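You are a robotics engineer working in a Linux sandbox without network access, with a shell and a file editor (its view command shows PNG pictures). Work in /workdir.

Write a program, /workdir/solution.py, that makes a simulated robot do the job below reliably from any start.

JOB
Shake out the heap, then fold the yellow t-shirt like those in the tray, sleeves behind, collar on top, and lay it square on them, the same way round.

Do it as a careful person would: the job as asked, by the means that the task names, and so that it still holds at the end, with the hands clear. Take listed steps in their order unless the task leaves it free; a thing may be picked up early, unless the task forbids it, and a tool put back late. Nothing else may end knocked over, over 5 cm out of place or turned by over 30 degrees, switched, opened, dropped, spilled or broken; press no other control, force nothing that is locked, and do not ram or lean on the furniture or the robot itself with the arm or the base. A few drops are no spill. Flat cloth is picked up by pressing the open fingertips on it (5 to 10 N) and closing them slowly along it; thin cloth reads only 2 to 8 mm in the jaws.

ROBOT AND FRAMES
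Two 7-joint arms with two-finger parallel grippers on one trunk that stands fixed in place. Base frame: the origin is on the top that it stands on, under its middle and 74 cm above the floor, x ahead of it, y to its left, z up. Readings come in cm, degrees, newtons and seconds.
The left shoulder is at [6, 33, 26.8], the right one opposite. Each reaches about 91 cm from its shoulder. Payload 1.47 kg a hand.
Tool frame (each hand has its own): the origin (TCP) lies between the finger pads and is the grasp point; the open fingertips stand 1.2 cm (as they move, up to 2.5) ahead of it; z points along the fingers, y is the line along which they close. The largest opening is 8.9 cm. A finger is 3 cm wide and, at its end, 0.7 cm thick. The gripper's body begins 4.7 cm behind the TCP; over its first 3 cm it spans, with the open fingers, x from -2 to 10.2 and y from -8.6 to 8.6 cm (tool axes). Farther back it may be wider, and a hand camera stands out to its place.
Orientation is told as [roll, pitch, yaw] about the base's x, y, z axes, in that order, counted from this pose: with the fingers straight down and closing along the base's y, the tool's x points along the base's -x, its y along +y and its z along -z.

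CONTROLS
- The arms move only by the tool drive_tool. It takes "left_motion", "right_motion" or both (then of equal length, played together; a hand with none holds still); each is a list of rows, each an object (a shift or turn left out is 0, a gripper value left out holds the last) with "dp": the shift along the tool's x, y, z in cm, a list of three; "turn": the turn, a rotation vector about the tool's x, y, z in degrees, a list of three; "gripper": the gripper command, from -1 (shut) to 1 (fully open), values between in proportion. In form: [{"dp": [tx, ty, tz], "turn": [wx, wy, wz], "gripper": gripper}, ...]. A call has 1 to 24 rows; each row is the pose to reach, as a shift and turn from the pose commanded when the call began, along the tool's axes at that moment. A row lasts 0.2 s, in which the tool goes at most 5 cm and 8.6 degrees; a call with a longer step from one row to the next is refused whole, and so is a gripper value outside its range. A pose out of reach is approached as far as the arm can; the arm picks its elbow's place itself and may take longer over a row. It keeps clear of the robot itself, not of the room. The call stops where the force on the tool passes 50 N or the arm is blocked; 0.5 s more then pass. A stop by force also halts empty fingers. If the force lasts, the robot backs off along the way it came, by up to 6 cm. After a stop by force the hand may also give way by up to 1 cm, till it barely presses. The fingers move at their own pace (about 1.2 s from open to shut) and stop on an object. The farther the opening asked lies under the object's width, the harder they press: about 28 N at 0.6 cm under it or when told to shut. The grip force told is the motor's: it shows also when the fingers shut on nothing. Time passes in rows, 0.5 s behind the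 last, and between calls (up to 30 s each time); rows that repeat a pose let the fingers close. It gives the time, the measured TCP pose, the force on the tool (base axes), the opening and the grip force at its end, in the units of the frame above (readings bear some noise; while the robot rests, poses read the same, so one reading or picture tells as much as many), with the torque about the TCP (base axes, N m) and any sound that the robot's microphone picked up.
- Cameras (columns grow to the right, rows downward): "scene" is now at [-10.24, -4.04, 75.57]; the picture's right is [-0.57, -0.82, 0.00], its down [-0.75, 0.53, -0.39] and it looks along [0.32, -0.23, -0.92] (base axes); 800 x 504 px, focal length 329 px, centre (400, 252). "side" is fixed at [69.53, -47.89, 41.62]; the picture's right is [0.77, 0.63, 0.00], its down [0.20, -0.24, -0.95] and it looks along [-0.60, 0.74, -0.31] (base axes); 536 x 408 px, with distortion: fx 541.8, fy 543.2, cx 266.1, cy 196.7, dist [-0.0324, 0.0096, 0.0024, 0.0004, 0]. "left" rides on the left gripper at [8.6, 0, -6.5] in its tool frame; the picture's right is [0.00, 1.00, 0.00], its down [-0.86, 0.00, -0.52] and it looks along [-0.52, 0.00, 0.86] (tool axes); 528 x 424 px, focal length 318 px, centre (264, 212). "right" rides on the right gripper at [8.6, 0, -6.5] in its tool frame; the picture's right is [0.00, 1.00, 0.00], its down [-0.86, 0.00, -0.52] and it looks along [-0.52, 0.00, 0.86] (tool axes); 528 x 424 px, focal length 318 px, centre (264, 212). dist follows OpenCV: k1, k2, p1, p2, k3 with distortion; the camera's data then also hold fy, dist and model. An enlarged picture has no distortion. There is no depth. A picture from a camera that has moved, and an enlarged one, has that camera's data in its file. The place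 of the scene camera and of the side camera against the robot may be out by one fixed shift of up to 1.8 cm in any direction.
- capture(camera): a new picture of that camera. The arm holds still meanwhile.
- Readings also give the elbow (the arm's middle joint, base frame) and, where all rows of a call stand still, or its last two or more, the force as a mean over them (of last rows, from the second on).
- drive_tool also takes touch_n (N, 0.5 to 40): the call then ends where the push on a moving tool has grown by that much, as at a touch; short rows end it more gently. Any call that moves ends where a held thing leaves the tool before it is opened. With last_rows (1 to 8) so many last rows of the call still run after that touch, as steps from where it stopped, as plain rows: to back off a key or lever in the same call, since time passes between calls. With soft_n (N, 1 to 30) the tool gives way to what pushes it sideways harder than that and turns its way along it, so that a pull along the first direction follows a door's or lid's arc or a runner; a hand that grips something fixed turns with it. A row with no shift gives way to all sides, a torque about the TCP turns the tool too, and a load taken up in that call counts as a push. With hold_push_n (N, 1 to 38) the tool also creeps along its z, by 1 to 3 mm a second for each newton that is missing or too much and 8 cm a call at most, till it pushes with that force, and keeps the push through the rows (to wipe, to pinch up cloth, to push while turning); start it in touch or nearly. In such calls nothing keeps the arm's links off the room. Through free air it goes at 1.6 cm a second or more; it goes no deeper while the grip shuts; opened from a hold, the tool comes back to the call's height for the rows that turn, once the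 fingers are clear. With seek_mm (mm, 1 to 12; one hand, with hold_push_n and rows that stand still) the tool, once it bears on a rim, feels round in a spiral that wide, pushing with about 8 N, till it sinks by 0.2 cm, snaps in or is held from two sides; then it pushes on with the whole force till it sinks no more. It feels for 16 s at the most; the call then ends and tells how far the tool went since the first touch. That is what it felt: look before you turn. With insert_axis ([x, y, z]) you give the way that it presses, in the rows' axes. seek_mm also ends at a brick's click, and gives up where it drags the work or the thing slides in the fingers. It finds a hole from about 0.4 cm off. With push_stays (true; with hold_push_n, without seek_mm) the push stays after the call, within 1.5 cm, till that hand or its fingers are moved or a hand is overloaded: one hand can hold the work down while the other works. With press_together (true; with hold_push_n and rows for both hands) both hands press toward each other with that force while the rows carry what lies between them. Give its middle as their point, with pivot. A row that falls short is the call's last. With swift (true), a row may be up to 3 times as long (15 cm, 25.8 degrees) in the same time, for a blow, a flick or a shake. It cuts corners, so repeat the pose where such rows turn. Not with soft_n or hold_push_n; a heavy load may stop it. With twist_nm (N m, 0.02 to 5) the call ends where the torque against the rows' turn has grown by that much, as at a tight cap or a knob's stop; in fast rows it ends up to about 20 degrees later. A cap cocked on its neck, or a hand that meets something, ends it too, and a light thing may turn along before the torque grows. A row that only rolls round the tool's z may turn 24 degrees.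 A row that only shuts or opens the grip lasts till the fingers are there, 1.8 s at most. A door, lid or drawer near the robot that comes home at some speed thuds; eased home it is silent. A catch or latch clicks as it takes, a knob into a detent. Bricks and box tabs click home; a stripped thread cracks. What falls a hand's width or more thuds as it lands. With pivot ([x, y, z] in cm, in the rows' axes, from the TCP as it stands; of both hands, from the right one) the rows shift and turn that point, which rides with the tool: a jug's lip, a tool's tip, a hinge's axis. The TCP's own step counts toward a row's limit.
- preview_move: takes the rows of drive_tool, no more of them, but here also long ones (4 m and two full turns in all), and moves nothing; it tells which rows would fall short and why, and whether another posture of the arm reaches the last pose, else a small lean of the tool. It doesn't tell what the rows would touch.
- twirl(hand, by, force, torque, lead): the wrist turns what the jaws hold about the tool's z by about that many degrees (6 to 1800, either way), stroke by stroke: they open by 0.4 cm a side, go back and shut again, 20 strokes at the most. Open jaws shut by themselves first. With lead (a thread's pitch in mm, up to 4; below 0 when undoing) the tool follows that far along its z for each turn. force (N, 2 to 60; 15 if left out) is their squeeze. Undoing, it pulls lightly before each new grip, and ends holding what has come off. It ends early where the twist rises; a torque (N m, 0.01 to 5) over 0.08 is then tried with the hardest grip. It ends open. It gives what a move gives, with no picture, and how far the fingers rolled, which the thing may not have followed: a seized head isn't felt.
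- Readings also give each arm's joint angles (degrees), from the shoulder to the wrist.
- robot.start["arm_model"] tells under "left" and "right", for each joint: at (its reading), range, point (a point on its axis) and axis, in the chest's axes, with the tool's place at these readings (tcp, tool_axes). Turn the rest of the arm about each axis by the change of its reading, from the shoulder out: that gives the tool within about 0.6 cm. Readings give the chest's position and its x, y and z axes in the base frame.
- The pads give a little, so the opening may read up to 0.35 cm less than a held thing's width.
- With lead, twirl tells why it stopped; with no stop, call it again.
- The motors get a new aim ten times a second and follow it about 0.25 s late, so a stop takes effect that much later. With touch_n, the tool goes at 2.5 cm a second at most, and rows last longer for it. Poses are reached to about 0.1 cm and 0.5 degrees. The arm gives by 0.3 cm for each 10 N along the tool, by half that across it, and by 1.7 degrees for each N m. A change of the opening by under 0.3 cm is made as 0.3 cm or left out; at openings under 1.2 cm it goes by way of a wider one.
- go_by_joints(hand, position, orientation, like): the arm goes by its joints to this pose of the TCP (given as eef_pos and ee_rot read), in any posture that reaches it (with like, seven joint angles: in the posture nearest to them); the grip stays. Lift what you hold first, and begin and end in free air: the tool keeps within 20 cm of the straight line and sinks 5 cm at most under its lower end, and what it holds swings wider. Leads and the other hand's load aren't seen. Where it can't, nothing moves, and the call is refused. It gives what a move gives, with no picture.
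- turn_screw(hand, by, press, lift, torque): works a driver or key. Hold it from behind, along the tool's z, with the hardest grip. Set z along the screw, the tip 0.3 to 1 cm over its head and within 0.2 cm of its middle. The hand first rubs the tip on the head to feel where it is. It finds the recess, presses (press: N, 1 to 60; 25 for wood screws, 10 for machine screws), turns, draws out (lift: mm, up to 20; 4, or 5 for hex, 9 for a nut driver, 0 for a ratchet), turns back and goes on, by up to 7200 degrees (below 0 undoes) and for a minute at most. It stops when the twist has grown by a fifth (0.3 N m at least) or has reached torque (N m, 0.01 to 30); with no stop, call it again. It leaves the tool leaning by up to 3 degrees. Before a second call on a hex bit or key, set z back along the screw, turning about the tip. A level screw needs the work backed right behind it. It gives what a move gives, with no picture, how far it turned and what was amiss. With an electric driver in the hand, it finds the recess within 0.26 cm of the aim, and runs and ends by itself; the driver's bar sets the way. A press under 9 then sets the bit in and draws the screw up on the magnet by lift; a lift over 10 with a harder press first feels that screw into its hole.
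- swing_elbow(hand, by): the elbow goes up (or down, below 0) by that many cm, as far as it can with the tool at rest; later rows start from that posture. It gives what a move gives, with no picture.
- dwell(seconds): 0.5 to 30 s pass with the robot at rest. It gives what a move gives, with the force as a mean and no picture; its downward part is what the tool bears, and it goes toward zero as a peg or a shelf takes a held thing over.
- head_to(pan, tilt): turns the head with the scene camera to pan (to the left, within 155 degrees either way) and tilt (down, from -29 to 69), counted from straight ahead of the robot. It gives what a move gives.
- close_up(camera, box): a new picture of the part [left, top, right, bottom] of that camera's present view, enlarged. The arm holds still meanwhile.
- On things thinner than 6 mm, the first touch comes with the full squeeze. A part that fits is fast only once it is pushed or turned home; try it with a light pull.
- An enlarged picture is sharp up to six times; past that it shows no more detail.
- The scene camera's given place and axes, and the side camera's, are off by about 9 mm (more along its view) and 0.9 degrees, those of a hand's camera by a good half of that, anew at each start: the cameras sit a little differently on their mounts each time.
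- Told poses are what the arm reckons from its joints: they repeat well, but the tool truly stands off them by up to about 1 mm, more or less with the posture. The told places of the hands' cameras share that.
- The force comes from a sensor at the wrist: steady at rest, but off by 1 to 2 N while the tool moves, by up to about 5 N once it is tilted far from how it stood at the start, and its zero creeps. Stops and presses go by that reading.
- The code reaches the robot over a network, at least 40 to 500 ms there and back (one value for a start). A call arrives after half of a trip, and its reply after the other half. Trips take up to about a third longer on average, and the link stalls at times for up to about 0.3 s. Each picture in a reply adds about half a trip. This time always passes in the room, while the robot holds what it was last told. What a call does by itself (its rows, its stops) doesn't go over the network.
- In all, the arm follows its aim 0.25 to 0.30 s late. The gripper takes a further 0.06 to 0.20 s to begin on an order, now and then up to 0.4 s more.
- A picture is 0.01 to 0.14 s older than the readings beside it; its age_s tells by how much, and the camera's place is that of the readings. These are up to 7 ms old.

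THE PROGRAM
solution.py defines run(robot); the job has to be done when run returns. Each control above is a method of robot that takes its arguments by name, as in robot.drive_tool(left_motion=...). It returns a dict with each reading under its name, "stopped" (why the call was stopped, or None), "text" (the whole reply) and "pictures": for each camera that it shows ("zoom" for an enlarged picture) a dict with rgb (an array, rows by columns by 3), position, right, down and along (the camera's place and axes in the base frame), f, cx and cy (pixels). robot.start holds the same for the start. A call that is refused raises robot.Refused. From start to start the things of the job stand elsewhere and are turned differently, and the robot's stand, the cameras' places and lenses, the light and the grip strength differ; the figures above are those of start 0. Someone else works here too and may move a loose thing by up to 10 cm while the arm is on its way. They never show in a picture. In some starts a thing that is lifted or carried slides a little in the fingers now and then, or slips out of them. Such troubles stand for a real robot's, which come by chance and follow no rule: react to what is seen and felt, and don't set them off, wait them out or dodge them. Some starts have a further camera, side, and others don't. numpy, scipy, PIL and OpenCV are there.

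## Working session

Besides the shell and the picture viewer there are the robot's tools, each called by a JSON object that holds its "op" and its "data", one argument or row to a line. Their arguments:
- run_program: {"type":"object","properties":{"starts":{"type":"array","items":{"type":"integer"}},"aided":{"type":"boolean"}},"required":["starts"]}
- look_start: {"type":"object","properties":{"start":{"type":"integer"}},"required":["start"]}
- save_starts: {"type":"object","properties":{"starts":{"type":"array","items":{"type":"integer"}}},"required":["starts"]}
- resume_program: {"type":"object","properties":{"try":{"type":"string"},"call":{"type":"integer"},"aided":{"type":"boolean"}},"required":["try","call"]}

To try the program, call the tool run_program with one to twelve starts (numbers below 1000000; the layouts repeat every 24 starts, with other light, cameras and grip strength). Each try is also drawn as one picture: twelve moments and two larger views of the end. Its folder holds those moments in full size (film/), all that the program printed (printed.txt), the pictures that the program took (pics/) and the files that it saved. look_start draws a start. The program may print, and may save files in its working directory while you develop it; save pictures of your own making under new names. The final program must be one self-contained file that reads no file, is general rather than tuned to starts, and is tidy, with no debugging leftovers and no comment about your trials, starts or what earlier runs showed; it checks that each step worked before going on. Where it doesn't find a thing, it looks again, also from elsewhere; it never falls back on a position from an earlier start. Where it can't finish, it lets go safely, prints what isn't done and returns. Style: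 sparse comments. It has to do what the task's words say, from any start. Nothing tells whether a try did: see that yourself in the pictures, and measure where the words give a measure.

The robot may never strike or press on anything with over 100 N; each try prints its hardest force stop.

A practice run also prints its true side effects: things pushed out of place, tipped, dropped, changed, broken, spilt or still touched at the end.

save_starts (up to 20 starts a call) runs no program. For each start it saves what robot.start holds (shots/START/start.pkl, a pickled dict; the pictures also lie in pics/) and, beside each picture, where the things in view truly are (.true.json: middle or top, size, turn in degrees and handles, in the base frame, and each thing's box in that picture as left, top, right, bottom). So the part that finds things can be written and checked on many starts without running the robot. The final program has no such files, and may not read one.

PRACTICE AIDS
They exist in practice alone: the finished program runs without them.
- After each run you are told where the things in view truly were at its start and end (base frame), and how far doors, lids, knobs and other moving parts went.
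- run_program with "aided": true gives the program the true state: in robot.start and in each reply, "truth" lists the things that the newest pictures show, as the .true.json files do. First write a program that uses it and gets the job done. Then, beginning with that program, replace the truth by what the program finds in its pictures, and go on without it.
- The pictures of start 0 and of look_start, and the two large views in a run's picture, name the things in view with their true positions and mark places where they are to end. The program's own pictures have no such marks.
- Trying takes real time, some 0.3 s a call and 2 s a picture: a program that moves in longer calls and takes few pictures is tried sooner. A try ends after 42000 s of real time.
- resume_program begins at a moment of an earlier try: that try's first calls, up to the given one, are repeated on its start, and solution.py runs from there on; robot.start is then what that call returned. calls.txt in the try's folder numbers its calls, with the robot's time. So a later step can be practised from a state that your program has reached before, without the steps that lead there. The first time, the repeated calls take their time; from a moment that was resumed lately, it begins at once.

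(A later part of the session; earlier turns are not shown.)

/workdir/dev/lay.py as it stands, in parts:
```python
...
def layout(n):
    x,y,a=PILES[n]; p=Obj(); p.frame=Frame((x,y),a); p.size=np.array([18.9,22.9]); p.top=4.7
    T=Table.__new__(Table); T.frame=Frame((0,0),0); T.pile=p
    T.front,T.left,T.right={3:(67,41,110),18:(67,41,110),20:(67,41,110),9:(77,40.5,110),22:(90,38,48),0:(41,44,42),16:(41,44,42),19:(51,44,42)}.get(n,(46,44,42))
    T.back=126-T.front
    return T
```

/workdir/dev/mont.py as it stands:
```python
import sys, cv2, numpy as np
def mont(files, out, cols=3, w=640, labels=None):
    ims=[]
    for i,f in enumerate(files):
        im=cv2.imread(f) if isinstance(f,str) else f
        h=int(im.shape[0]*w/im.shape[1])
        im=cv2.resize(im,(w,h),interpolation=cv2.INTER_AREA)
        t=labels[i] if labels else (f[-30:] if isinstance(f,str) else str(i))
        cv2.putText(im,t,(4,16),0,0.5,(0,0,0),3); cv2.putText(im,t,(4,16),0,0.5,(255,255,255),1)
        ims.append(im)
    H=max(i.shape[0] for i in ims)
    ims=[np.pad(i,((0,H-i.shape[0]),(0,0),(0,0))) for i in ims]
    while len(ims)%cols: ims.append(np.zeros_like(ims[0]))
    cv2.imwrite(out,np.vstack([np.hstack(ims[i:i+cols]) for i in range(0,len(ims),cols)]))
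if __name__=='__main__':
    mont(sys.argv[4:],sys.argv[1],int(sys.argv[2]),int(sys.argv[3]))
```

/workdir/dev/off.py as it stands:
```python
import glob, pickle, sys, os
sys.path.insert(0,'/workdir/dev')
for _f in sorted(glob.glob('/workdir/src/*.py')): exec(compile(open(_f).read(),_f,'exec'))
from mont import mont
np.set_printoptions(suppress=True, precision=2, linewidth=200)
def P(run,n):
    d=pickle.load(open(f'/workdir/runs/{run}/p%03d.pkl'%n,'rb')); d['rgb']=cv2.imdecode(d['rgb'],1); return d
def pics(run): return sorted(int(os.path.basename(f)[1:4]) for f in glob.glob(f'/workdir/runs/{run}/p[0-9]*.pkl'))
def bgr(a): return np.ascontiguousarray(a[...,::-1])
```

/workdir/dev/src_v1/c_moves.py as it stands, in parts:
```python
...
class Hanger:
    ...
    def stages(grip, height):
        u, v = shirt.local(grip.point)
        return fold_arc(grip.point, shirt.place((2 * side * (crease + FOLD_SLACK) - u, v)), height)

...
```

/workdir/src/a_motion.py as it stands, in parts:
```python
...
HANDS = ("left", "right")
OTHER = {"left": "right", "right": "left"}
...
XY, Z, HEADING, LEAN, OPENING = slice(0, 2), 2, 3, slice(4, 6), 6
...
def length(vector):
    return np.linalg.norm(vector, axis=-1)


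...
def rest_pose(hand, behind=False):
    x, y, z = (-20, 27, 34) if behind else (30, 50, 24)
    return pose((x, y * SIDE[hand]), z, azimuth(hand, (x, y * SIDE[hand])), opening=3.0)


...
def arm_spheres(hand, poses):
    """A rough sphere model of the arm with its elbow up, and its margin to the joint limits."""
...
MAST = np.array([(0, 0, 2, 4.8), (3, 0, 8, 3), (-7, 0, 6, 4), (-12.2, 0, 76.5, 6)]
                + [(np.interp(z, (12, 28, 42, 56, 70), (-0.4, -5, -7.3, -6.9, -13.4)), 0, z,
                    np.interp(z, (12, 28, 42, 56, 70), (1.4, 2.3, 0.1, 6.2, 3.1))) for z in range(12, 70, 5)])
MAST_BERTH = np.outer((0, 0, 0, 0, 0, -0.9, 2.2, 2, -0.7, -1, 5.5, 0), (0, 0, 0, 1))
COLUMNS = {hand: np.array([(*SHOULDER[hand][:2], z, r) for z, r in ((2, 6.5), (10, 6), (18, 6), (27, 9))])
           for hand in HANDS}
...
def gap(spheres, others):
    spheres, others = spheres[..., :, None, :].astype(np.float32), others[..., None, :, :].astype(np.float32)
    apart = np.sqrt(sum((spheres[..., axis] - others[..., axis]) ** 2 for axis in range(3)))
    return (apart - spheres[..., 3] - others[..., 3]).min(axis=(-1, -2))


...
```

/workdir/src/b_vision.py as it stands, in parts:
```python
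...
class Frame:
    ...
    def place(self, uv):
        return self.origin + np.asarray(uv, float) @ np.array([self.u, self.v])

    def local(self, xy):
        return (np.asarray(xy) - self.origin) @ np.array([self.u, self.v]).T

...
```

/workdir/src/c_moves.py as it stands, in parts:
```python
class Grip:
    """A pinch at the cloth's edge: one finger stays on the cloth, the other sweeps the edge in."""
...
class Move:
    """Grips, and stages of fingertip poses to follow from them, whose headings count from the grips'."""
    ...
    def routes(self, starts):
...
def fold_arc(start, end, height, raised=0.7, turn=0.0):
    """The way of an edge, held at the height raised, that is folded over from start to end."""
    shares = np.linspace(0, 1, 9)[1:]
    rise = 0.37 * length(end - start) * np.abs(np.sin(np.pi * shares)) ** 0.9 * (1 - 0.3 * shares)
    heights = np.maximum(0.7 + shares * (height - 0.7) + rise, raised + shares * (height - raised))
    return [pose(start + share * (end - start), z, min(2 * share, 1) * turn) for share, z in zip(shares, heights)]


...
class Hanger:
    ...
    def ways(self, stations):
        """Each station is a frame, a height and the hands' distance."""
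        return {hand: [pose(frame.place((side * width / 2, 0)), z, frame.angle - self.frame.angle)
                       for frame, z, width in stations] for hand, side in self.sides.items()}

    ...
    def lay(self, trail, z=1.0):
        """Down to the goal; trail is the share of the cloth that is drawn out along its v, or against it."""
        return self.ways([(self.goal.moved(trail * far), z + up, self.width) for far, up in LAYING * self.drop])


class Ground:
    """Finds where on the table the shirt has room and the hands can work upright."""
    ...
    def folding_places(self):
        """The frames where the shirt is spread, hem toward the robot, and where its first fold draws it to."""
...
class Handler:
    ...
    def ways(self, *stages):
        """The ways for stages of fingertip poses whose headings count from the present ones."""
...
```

View /workdir/view/a.jpg

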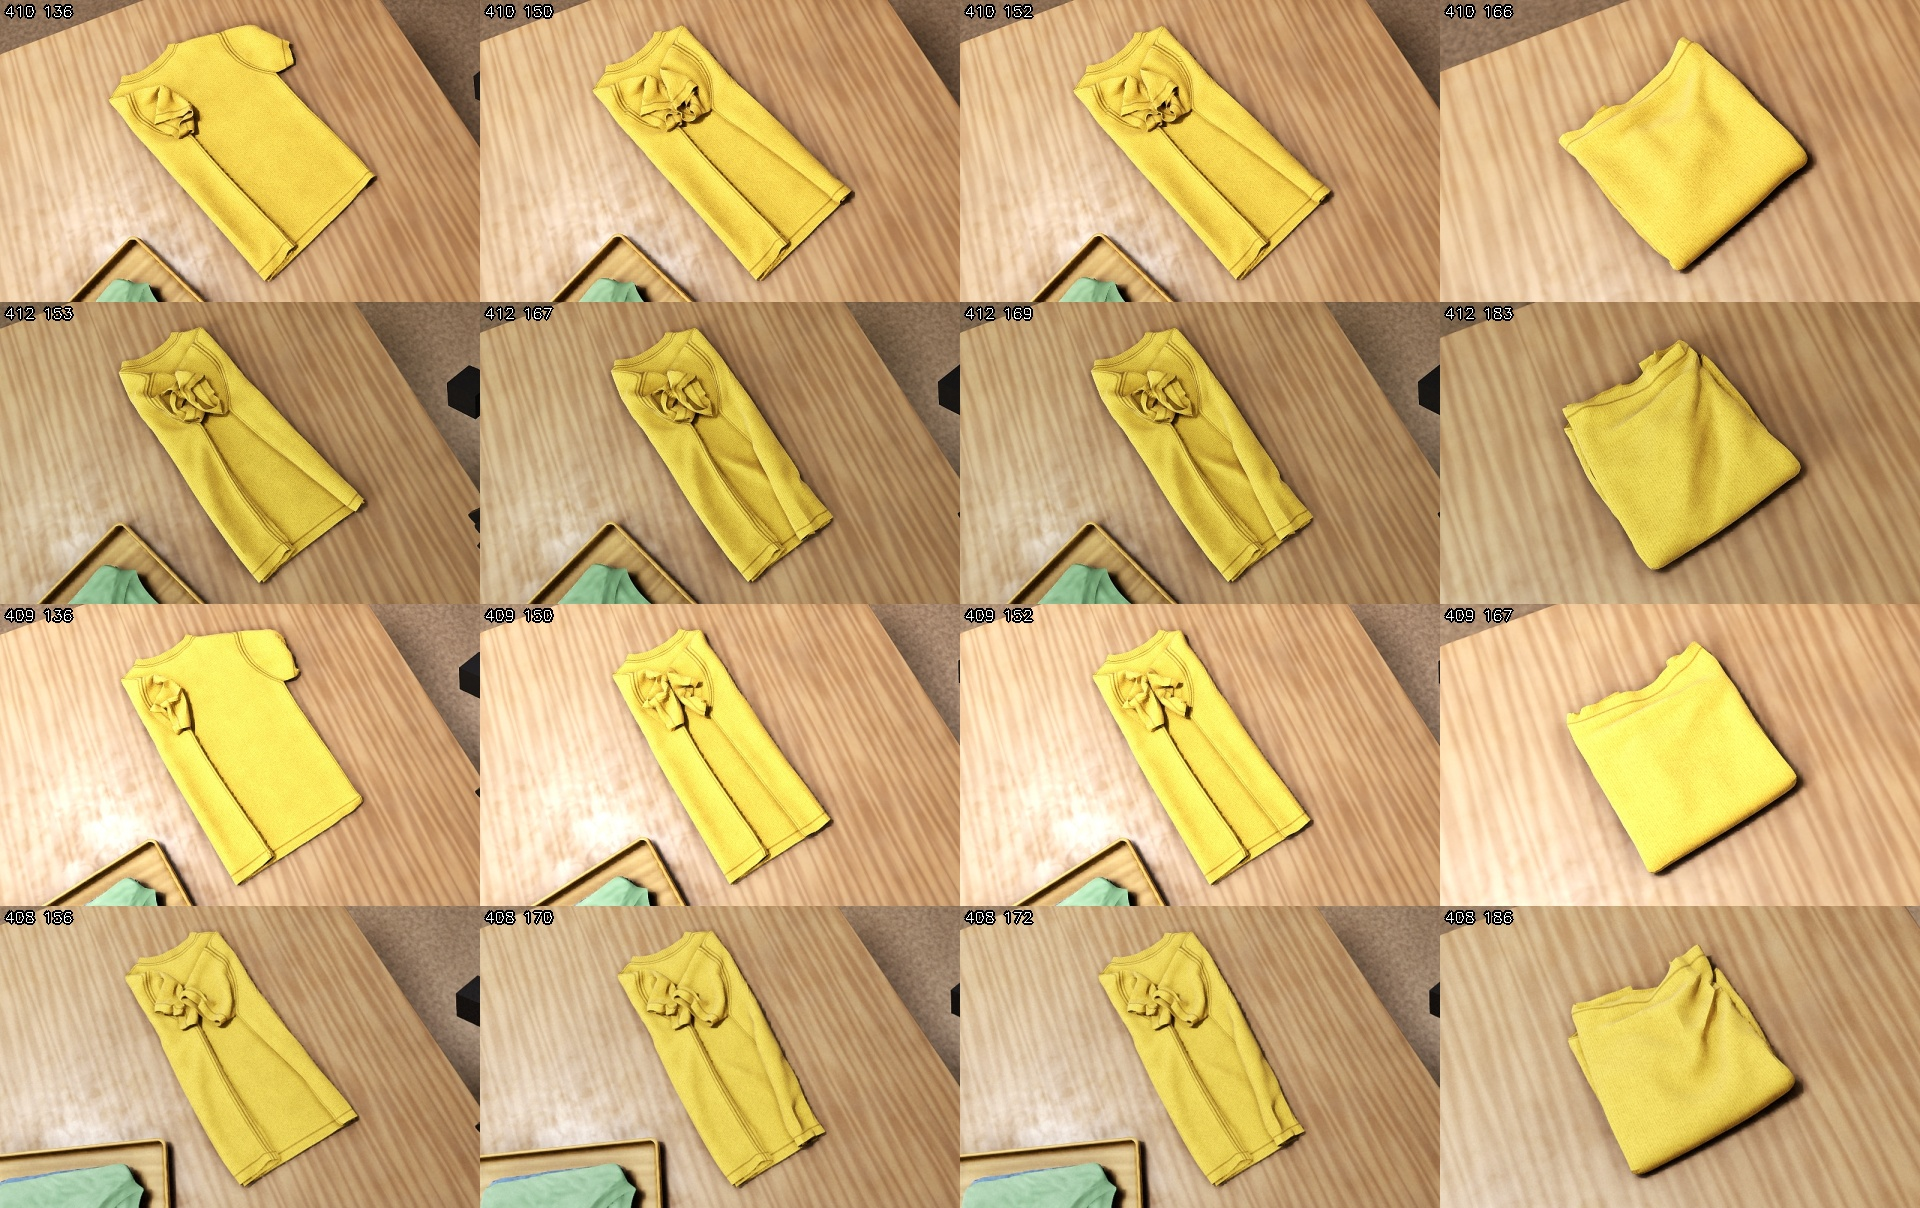

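```bash
cd /workdir; for d in runs/039* runs/040*; do echo "$(basename $d) $(grep -E '^(side|corner|fit)' $d/log.txt | awk '/^side/{print $1,$2,$3,$4} /^corner/{print "CORNER",$2,substr($3,1,4),substr($4,1,4)} /^fit/{s=$0; sub(/.*\[\[/,"[[",s); last=s} END{print last}' | tr '\n' ' ' | sed "s/\[array([^ ]*//g" | cut -c1-220)"; done; cat dev/rs.py
```

```text
039_start336 side -1 ['right', 'left'] side 1 ['left']  [[9.5, 9.8, 9.8, 9.9], [10.6, 9.9, 9.5, 9.7]] 
039_start339 side 1 ['right', 'left'] side -1 ['left', 'right'] [[8.9, 9.2, 9.4, 9.4], [8.5, 8.5, 8.2, 8.0]] 
039_start342 side -1 ['right', 'left'] side 1 ['left']  [[8.7, 8.8, 8.7, 8.4], [10.8, 10.1, 9.0, 9.0]] 
039_start344 side -1 ['right', 'left'] side 1 ['left']  CORNER 1 12.0 1.02 [[8.3, 8.8, 8.9, 8.6], [8.4, 9.9, 10.1, 10.3]] 
039_start345 side 1 ['right', 'left'] side -1 ['left', 'right'] [[9.0, 9.9, 10.4, 10.5], [8.3, 8.4, 8.5, 8.6]] 
039_start348 side -1 ['right', 'left'] side 1 ['left']  [[8.7, 9.1, 9.1, 9.0], [10.8, 10.1, 9.3, 9.6]] 
039_start351 side -1 ['right', 'left'] side 1 ['left']  [[8.9, 9.2, 9.5, 9.5], [10.6, 9.8, 9.0, 9.1]] 
039_start352 side -1 ['right', 'left'] side 1 ['left']  [[0.0, 0.0, 9.6, 9.7], [0.0, 0.0, 10.0, 11.7]] 
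039_start354 side 1 ['right', 'left'] side -1 ['left', 'right'] [[8.7, 9.8, 9.9, 9.9], [9.8, 10.0, 10.2, 10.3]] 
039_start356 side 1 ['right', 'left'] side -1 ['left', 'right'] [[8.8, 9.6, 10.3, 10.5], [9.3, 9.3, 8.9, 9.1]] 
039_start358 side 1 ['right', 'left'] side -1 ['left', 'right'] [[8.8, 9.3, 9.8, 10.0], [8.9, 9.1, 8.7, 8.3]] 
039_start359 side -1 ['right', 'left'] side 1 ['left']  CORNER 1 14.4 4.12 [[8.3, 8.6, 8.6, 8.8], [9.3, 9.5, 9.2, 9.2]] 
040_start360 side -1 ['right', 'left'] side 1 ['left']  CORNER 1 11.1 0.97 [[7.4, 8.5, 9.2, 9.2], [9.0, 9.3, 9.3, 9.4]] 
040_start363 side 1 ['right', 'left'] side -1 ['left', 'right'] [[8.8, 9.2, 9.4, 9.5], [8.9, 9.1, 8.5, 8.6]] 
040_start366 side -1 ['right', 'left'] side 1 ['left']  CORNER 1 12.0 1.35 [[8.6, 9.4, 9.7, 9.9], [8.7, 9.4, 9.5, 9.4]] 
040_start367 side -1 ['left', 'right'] side -1 ['left', 'right'] side -1 ['left', 'right'] side 1 ['left']  CORNER 1 15.5 3.87 [[8.6, 9.0, 8.6, 8.2], [9.2, 9.5, 9.4, 9.5]] 
040_start371 side -1 ['right', 'left'] side 1 ['left']  CORNER 1 11.7 1.14 [[7.6, 8.4, 8.8, 8.9], [7.7, 9.1, 9.9, 10.0]] 
040_start375 side -1 ['right', 'left'] side 1 ['left']  CORNER 1 11.7 1.22 side -1 ['right', 'left'] [[15.7, 15.9, 19.0, 19.3], [15.7, 15.9, 19.6, 19.9]] 
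040_start376 side -1 ['right', 'left'] side 1 ['left']  CORNER 1 10.8 1.17 [[8.1, 8.8, 9.2, 9.4], [8.0, 9.0, 9.3, 9.3]] 
040_start378 side 1 ['right', 'left'] side -1 ['left', 'right'] [[8.7, 9.4, 10.0, 10.1], [9.0, 9.0, 9.1, 9.5]] 
040_start379 side -1 ['right', 'left'] side 1 ['left']  CORNER 1 12.2 1.04 [[8.2, 8.9, 9.4, 9.5], [8.8, 9.5, 9.8, 9.9]] 
040_start380 side 1 ['right', 'left'] side -1 ['left', 'right'] [[8.9, 9.6, 9.8, 10.0], [8.2, 8.3, 8.3, 8.2]] 
040_start381 side -1 ['right', 'left'] side 1 ['left']  CORNER 1 12.8 1.02 [[7.9, 8.4, 8.4, 8.2], [7.8, 9.5, 10.5, 10.5]] 
040_start387 side 1 ['right', 'left'] side -1 ['left', 'right'] [[9.0, 9.5, 9.8, 9.8], [8.6, 8.9, 9.3, 9.6]] 
# rs.py run:call:stage ... -> dev/_rs.py, the state to resume from
exec(open('/workdir/dev/off.py').read())
import re
num=lambda s:[float(x) for x in re.findall(r'-?\d+\.?\d*',s)]
R=[]
for a in sys.argv[1:]:
    r,n,stage=a.split(':'); n=int(n); log=open(f'/workdir/runs/{r}/log.txt').read()
    k=max(k for k in pics(r) if k<=n); p=P(r,k); i=log.find('\n#%d '%(n+1)); pre=log[:i] if i>0 else log
    last=lambda w:num(re.findall(r'\n(?:%s) (.*)'%w,pre)[-1])
    t=last('table'); t=t[1:] if len(t)==8 else t
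    try: shirt=last('fit|flat|packet')[:3]
    except IndexError: shirt=None
    R.append(dict(run=r,n=n,stage=stage,f=float(p['f']),cor=p['fix'][0].tolist(),gains=p['fix'][1].tolist(),table=t[:4],place=t[4:],pile=last('pile'),shirt=shirt))
open('/workdir/dev/_rs.py','w').write('RS=%r\n'%R+'''
def experiment(robot):
    f=list(robot.start['pictures'].values())[0]['f']; r=min(RS,key=lambda r:abs(r['f']-f)); print('RESUME',r['run'],r['n'],VAR)
    robot.n=r['n']; robot.start=robot.dwell(seconds=.5); J=Job(robot); J.head.correction=np.array(r['cor']); J.head.gains=np.array(r['gains'])
    T=J.table=Table.__new__(Table); T.front,T.back,T.left,T.right=r['table']; p=T.pile=Packet.__new__(Packet); p.frame=Frame(r['pile'][:2],r['pile'][2]); p.size=np.array(r['pile'][3:5])
    J.behind=bool(p.frame.origin[0]<5); J.sighted={True,False}; J.ground=Ground(T,J.behind); J.spreading,J.folding=J.ground.folding_places()
    print("\\npile",p.frame.origin,p.frame.angle,p.size); print("table",*r['table'],"place",J.folding.origin,J.folding.angle)
    if r['shirt']: J.shirt=Frame(r['shirt'][:2],r['shirt'][2]); J.shaken=True
    def sk(stage):
        if stage.__name__==r['stage']: globals()['skip']=lambda s:False; return False
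        return True
    globals()['skip']=sk; J.survey=lambda:True; VAR['r']=r
    try: custom(J) if 'custom' in globals() else J.work()
    except KeyboardInterrupt: print('TIME')
    finish(robot)
''')
```

```bash
cd /workdir && cat dev/plan.py | head -50; cat dev/lay.py; grep -h "^table" runs/040*/log.txt | cut -c1-100
```

```text
exec(open('/workdir/dev/off.py').read()); exec(open('/workdir/dev/lay.py').read())
import time
print('layout  F  | hem side1 side2 half stack')
for n in [int(x) for x in sys.argv[1:]] or range(24):
    T=layout(n); b=T.pile.frame.origin[0]<5; t=time.time(); G=Ground(T,b); S,F=G.folding_places(); t=time.time()-t
    R={h:rest_pose(h,b) for h in HANDS}; out=[]
    def ev(*ms,st=R):
        r=min((r for m in ms for r in m.routes(st)),key=lambda r:r.cost); out.append('%.1f/%d/%d%s'%(r.margin,max(length(w[-1][LEAN]) for w in r.stages[2].values()),max(length(w[-1][LEAN]) for w in r.stages[-1].values()),'X'*any(p.unfit[p.chain].any() for p in r.postures.values())))
    def hem(A,B,o=1,tr=1):
        g={h:Grip(A.place((o*s*13.5,0)),-A.v) for h,s in G.sides.items()}; H=Hanger({h:x.point for h,x in g.items()},27.4,42,Frame(B.moved(1.5).origin,B.angle+180*(tr<0))); return Move(g,H.lift(20*tr),H.shake(20*tr),H.lay(tr))
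    ev(hem(S.moved(6),S))
    s=int(np.sign(S.local(F.origin)[0]))
    def side(A,s,hs,d):
        g=dict(zip(hs,[Grip(A.place((s*(20 if d else 23),31)),s*A.u,1.6),Grip(A.place((s*15.9,3.5)),s*A.u,1.9)]))
        B=A.moved(0,s*d); st=[{h:drawing(x.point,s*d*A.u) for h,x in g.items()}] if d else []
        return Move(g,*st,{h:fold_arc(x.point+s*d*A.u,B.place(A.local(x.point)*(-1,1)+(s*18.5,0)),2) for h,x in g.items()})
    ev(side(S,s,HANDS,DRAW),side(S,s,HANDS[::-1],DRAW)); ev(side(F,-s,HANDS,0),side(F,-s,HANDS[::-1],0))
    g={h:Grip(F.place((s*6.3,-.5)),-F.v,2.6,8) for h,s in G.sides.items()}; ev(Move(g,{h:fold_arc(x.point,x.point+39*F.v,3) for h,x in g.items()}))
    g={h:Grip(F.place((s*7.3,22.5)),-F.v,4,8) for h,s in G.sides.items()}; p=T.pile
    H=Hanger({h:x.point for h,x in g.items()},14.7,20.5,Frame(p.frame.place((0,-7.5)),p.frame.angle+180)); ev(Move(g,H.peel(-20.5),H.lay(-1,6.5)))
    print(n,'%.1fs'%t,F.origin,F.angle,*out,flush=True)
class Obj: pass
PILES={0:(-31.3,-19.6,72),1:(-21.8,-21.2,98),2:(-23.7,-20.1,114),3:(45.3,-28.7,156),4:(-23,-20,110),5:(-25,-21.7,96),6:(-27,-24,100),7:(-29,-22,85),8:(-19.6,-19.8,94),9:(54.1,-27.3,155),10:(-26.5,-21.2,92),11:(-22,-22.2,92),12:(-15.1,-22.8,96),13:(-26.6,-18.1,111),14:(-17,-25,89),15:(-27,-22.7,80),16:(-22.1,-21.6,81),17:(-22,-21,105),18:(42.3,-31.8,170),19:(-24.3,-14.8,110),20:(40.1,-29.8,201),21:(-20,-19,105),22:(31.4,-22.1,104),23:(-27.4,-17.4,116)}
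def layout(n):
    x,y,a=PILES[n]; p=Obj(); p.frame=Frame((x,y),a); p.size=np.array([18.9,22.9]); p.top=4.7
    T=Table.__new__(Table); T.frame=Frame((0,0),0); T.pile=p
    T.front,T.left,T.right={3:(67,41,110),18:(67,41,110),20:(67,41,110),9:(77,40.5,110),22:(90,38,48),0:(41,44,42),16:(41,44,42),19:(51,44,42)}.get(n,(46,44,42))
    T.back=126-T.front
    return T
table 40.0 89.5 44.5 41.0 place [-24.  12.] 180.0
table 67.0 5.0 41.0 90.5 place [22.5  4.5] 0.0
table 46.0 84.0 42.5 43.5 place [-24.    7.5] 186.0
table 47.5 84.5 44.5 40.5 place [-21.    7.5] 174.0
table 46.0 84.5 45.0 41.0 place [-24.   9.] 186.0
table 44.0 84.5 42.5 43.0 place [-24.    7.5] 180.0
table 42.0 89.5 43.5 41.5 place [-25.5  10.5] 186.0
table 67.0 5.0 41.0 110.0 place [22.5 -1.5] 0.0
table 48.5 78.5 44.0 41.0 place [-27.  15.] 198.0
table 67.0 5.0 40.5 92.5 place [22.5  1.5] 0.0
table 46.5 84.0 88.5 40.0 place [-25.5   9. ] 192.0
table 67.0 5.0 41.0 110.0 place [22.5  4.5] 0.0
```

```bash
cd /workdir && cat > dev/plan4.py <<'E'
exec(open('/workdir/dev/off.py').read()); exec(open('/workdir/dev/lay.py').read())
VS=(3.5,7,10,13,16,19)
print(VS)
for n in [int(x) for x in sys.argv[1:]] or range(24):
    T=layout(n); b=T.pile.frame.origin[0]<5
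    if not b: continue
    G=Ground(T,b); S,F=G.folding_places()
    R={h:rest_pose(h,b) for h in HANDS}; out=[]
    def ev(*ms,st=R):
        r=min((r for m in ms for r in m.routes(st)),key=lambda r:r.cost); out.append('%5.1f/%2d/%2d%s'%(r.margin,max(length(w[-1][LEAN]) for w in r.stages[2].values()),max(length(w[-1][LEAN]) for w in r.stages[-1].values()),'X' if any(p.unfit[p.chain].any() for p in r.postures.values()) else ' '))
    s=int(np.sign(S.local(F.origin)[0]))
    def side(A,s,hs,v):
        g=dict(zip(hs,[Grip(A.place((s*23,33)),s*A.u,1.6),Grip(A.place((s*15.9,v)),s*A.u,1.9)]))
        return Move(g,{h:fold_arc(x.point,A.place(A.local(x.point)*(-1,1)+(s*18,0)),2) for h,x in g.items()})
    for v in VS: ev(side(F,-s,HANDS,v),side(F,-s,HANDS[::-1],v))
    print('%2d'%n,F.origin,F.angle,*out,flush=True)
E
python3 dev/plan4.py | head -30
```

```text
(3.5, 7, 10, 13, 16, 19)
 0 [-24.  15.] 186.0  -3.0/15/42   -2.9/11/42   -3.3/ 9/28   -2.4/15/42   -2.4/ 9/27   -2.3/23/42 
 1 [-24.   9.] 186.0  -0.7/11/28   -0.2/11/28    0.3/15/42    0.0/ 9/42    0.5/ 9/28    0.7/ 9/42 
 2 [-28.5  10.5] 198.0  -0.8/15/42   -0.8/16/42   -0.8/16/42   -0.8/16/42   -1.2/15/42    1.0/21/42X
 4 [-28.5   9. ] 198.0  -0.8/15/42   -0.4/16/42   -0.3/16/42   -0.4/16/42   -0.1/16/42   -1.5/16/42 
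 5 [-24.    7.5] 186.0   0.2/11/28    0.4/11/28    0.9/15/42    0.9/ 9/42    1.1/ 9/28    1.6/ 9/42 
 6 [-24.    7.5] 186.0   0.2/11/28    0.4/11/28    0.9/15/42    0.9/ 9/42    1.1/ 9/28    1.6/ 9/42 
 7 [-21.    7.5] 174.0  -0.9/23/ 9   -0.8/23/ 9   -0.5/ 9/18   -0.7/ 9/27   -0.4/18/41   -0.9/11/42 
 8 [-25.5   9. ] 186.0  -0.7/15/18   -0.2/11/28   -0.1/ 9/42    0.1/ 9/42    0.5/ 9/28    0.4/23/42 
10 [-24.   9.] 186.0  -0.7/11/28   -0.2/11/28    0.3/15/42    0.0/ 9/42    0.5/ 9/28    0.7/ 9/42 
11 [-24.    7.5] 186.0   0.2/11/28    0.4/11/28    0.9/15/42    0.9/ 9/42    1.1/ 9/28    1.6/ 9/42 
12 [-24.   6.] 186.0   0.8/25/18    1.2/11/28    1.5/11/42    0.4/15/42    1.9/ 9/28    2.1/ 9/42 
13 [-27.   13.5] 198.0  -1.5/15/60   -1.3/16/42   -1.4/16/42   -1.0/15/42   -2.2/15/42    0.3/21/42X
14 [-24.   6.] 186.0   0.8/25/18    1.2/11/28    1.5/11/42    0.4/15/42    1.9/ 9/28    2.1/ 9/42 
15 [-21.    7.5] 174.0  -0.9/23/ 9   -0.8/23/ 9   -0.5/ 9/18   -0.7/ 9/27   -0.4/18/41   -0.9/11/42 
16 [-24.   10.5] 186.0  -1.5/15/18   -1.0/11/42   -0.9/15/42   -0.7/ 9/42   -0.4/ 9/42   -0.5/15/42 
17 [-24.   9.] 192.0  -0.3/15/28    0.4/15/42    1.1/15/28    1.4/15/42    1.4/15/42    0.6/15/42 
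19 [-25.5  16.5] 198.0  -2.4/15/42   -2.0/16/42   -1.9/16/42   -2.4/15/27   -3.5/15/27   -1.1/21/42X
21 [-28.5  10.5] 198.0  -0.8/15/42   -0.8/16/42   -0.8/16/42   -0.8/16/42   -1.2/15/42    1.0/21/42X
23 [-28.5  15. ] 204.0  -3.0/26/42   -3.9/11/42   -3.5/25/42   -3.5/26/42    0.0/26/42X  -0.7/26/42X
```

```bash
cd /workdir && cat > dev/plan5.py <<'E'
exec(open('/workdir/dev/off.py').read()); exec(open('/workdir/dev/lay.py').read())
np.set_printoptions(precision=1)
for n,v in ((1,10),(0,10),(7,10)):
    T=layout(n); b=True; G=Ground(T,b); S,F=G.folding_places(); R={h:rest_pose(h,b) for h in HANDS}; s=1
    def side(A,s,hs,v):
        g=dict(zip(hs,[Grip(A.place((s*23,33)),s*A.u,1.6),Grip(A.place((s*15.9,v)),s*A.u,1.9)]))
        return Move(g,{h:fold_arc(x.point,A.place(A.local(x.point)*(-1,1)+(s*18,0)),2) for h,x in g.items()})
    r=min((r for m in (side(F,s,HANDS,v),) for r in m.routes(R)),key=lambda r:r.cost)
    sp={h:arm_spheres(h,r.ways[h]) for h in HANDS}
    print(n,v,r.margin)
    for h in HANDS:
        print(h,'grip',r.stages[2][h][-1]); print('  lim ',sp[h][1][5:]); print('  mast',gap(sp[h][0]+MAST_BERTH,MAST)[5:]); print('  col ',gap(sp[h][0],COLUMNS[OTHER[h]])[5:])
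    print('  arms',gap(sp['left'][0],sp['right'][0])[5:])
E
python3 dev/plan5.py
```

```text
1 10 0.2925365702482736
left grip [ -59.6   29.2    3.  -174.    -8.7   12.6    3.8]
  lim  [7.9 5.4 3.4 2.6 2.6 7.  6.7 7.  6.8 7.4 7.3 7.  6.9]
  mast [15.6 18.6 22.3 23.8 24.  18.3 16.8 16.7 15.6 15.9 15.1 14.4 15.7]
  col  [51.  51.2 51.7 51.9 51.9 50.6 50.  50.1 49.5 49.5 48.9 48.2 48.2]
right grip [-36.   23.7   3.  186.  -10.1  -4.6   4.1]
  lim  [ 5.6  2.   4.   0.3  0.3  2.7  3.6  4.5  5.4  6.3 11.5  9.5  8.8]
  mast [3.1 2.  3.1 0.4 0.3 2.7 3.3 3.3 3.3 3.3 3.1 2.6 2.9]
  col  [34.9 30.6 31.5 28.2 28.1 31.6 32.2 32.8 33.3 33.8 33.5 30.6 31.1]
  arms [6.5 2.7 8.8 2.6 2.7 3.2 2.8 4.1 3.1 3.8 5.4 2.4 4. ]
0 10 -3.2776565551757812
left grip [ -59.2   35.     3.1 -174.     0.3    6.     3.8]
  lim  [6.5 5.3 5.6 5.3 5.3 7.1 6.9 6.6 6.3 6.1 3.6 3.4 3. ]
  mast [16.9 20.6 21.7 22.4 22.6 19.1 17.5 16.3 15.3 14.5 15.9 15.4 16.7]
  col  [51.7 52.2 52.2 52.4 52.4 51.  50.5 50.  49.4 48.8 48.6 47.9 47.9]
right grip [-35.3  29.7   3.  186.    7.9  -4.6   4.1]
  lim  [8.  4.5 4.9 0.4 0.4 3.6 4.6 5.5 6.4 7.3 8.2 9.1 9.9]
  mast [ 3.   0.5  0.5 -3.1 -3.3  2.1  2.8  2.7  2.8  2.8  2.9  3.   3.2]
  col  [33.8 26.6 25.2 20.8 20.8 30.1 30.7 31.2 31.7 32.2 32.7 33.1 33.5]
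  arms [8.2 6.7 7.7 0.7 0.9 6.7 6.4 5.8 5.  3.8 4.  2.4 3.1]
7 10 -0.5268142223358154
left grip [ -51.7   34.3    3.1 -186.    -8.5    4.9    3.8]
  lim  [ 6.5  5.7  5.7  5.6  5.6  7.9  8.9  9.9 10.8 10.   9.1  9.3  9.3]
  mast [16.2 17.4 18.3 20.2 20.4 16.3 15.2 14.2 13.4 12.7 12.2 12.6 13.1]
  col  [51.6 52.  52.  52.2 52.2 51.  50.5 50.  49.5 48.9 48.2 48.1 47.9]
right grip [-29.6  24.3   3.  174.   -7.9  -4.6   4.1]
  lim  [11.5  8.   8.9  4.4  4.4  4.9  5.7  6.4  7.1 11.  10.7  8.5  7.8]
  mast [ 3.5  1.7  1.8 -0.3 -0.5  2.6  2.7  2.9  2.9  2.3  2.7  2.5  2.6]
  col  [28.5 23.6 28.6 23.3 23.2 29.7 30.3 31.  31.6 29.3 30.  27.6 28.3]
  arms [8.5 9.5 9.3 5.2 5.3 5.7 5.  4.3 3.3 4.7 3.3 2.9 3.2]
```

```bash
cd /workdir && cat dev/ids.py; cat dev/f2.py | head -30; cat dev/rv.py; cat dev/ev.sh; ls shots | tr '\n' ' '
```

```text
import pickle,glob,os
ids={}
for f in glob.glob('/workdir/shots/*/start.pkl'):
    d=pickle.load(open(f,'rb')); c=d['pictures']['scene']
    ids[(float(c['f']),d['left_eef_pos'][0])]=int(f.split('/')[-2])
print('IDS=',ids)
print("def start_id(robot): return min(IDS.items(),key=lambda kv:abs(kv[0][0]-robot.start['pictures']['scene']['f'])+abs(kv[0][1]-robot.start['left_eef_pos'][0]))[1]")
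VAR={}
def skip(stage): return False
def checkpoint(J,stage):
    if time.time()-J.arms.robot.t0>VAR.get('limit',4200): raise KeyboardInterrupt
def sway(J,H):
    s=np.sign(J.spreading.local(J.folding.origin)[0])
    return H.ways([(H.goal.moved(far,s*a),1+up,H.width) for far,up,a in((42,43,7),(36,35,7),(30,28,3),(26,26,-6),(20,21,-3),(11.7,11.7,0),(4,3.8,0),(0,0,0))])
main=run
def experiment(robot):
    sid=start_id(robot); VAR.update(sway=sid in(1,2,3,12,20,14),depth=1.4 if sid in(0,2,3,7,14) else 1.9); print(VAR)
    try: main(robot)
    except KeyboardInterrupt: print('TIME')
    print('END',[(t['name'],t['centre'],t.get('corners'),t.get('top_z')) for t in robot.dwell(seconds=.5).get('truth',[]) if 'yellow' in t['name'] or 'green' in t['name']])
exec(open('/workdir/dev/off.py').read())
import re
# rectified views of the shirt at each 'fit' line
def rect(r,n,fr,ur=(-14,27),vr=(-3,47),k=9):
    p=P(r,n); v=View(p,*p['fix']); g=grid(ur,vr,1/k); pts=lifted(fr.place(g),.6); px=v.project(pts).astype(np.float32)
    im=cv2.remap(bgr(p['rgb']),px[...,0],px[...,1],cv2.INTER_LINEAR); im=np.ascontiguousarray(im.transpose(1,0,2)[::-1])
    q=lambda uv:(int((uv[0]-ur[0])*k),int((vr[1]-uv[1])*k))
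    for u in(-9.4,9.4): cv2.line(im,q((u,-3)),q((u,47)),(0,0,255),1)
    for t in p['truth'] or []:
        if 'yellow' in t['name']:
            for c in t['own_corners']: cv2.circle(im,q(fr.local(c[:2])),3,(255,0,0),-1)
    return im
if __name__=='__main__':
  ims=[];lab=[]
  for r in sys.argv[3:]:
    L=[]
    for l in open(f'/workdir/runs/{r}/log.txt'):
        if l[0]=='#': n=int(l.split()[0][1:])
        if l.startswith('fit '): x=[float(a) for a in re.findall(r'-?\d+\.?\d*',l)]; L.append((n,Frame(x[:2],x[2])))
    for i in eval(sys.argv[2]):
        if i<len(L): ims.append(rect(r,*L[i])); lab.append(f'{r[9:]} {L[i][0]}')
  mont(ims,'/workdir/view/a.jpg',int(sys.argv[1]),1920//int(sys.argv[1]),lab)
#!/bin/bash
# ev.sh run [pattern] : events only
for r in /workdir/runs/$1*; do echo "== $(basename $r) $(grep '^#' $r/log.txt | tail -1 | grep -o 'T[0-9]* t [0-9.]*')"; awk '/^#/{n=$1; if($0~/ t [0-9.]+ [a-zA-Z]/)print; next} /^     [lrT] /{next} {print n,$0}' $r/log.txt | sed 's/array//g; s/  */ /g; s/\([0-9]\.[0-9][0-9]\)[0-9]*/\1/g; s/, approached as far as the arm can//' | grep -v "route margin [3-9]" | grep -E "${2:-.}" | cut -c1-${3:-170}; done
0 1 10 11 12 121 13 14 145 15 16 169 17 18 19 193 2 20 21 217 22 23 241 25 265 3 33 4 49 5 57 6 7 73 8 81 9 97 
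```

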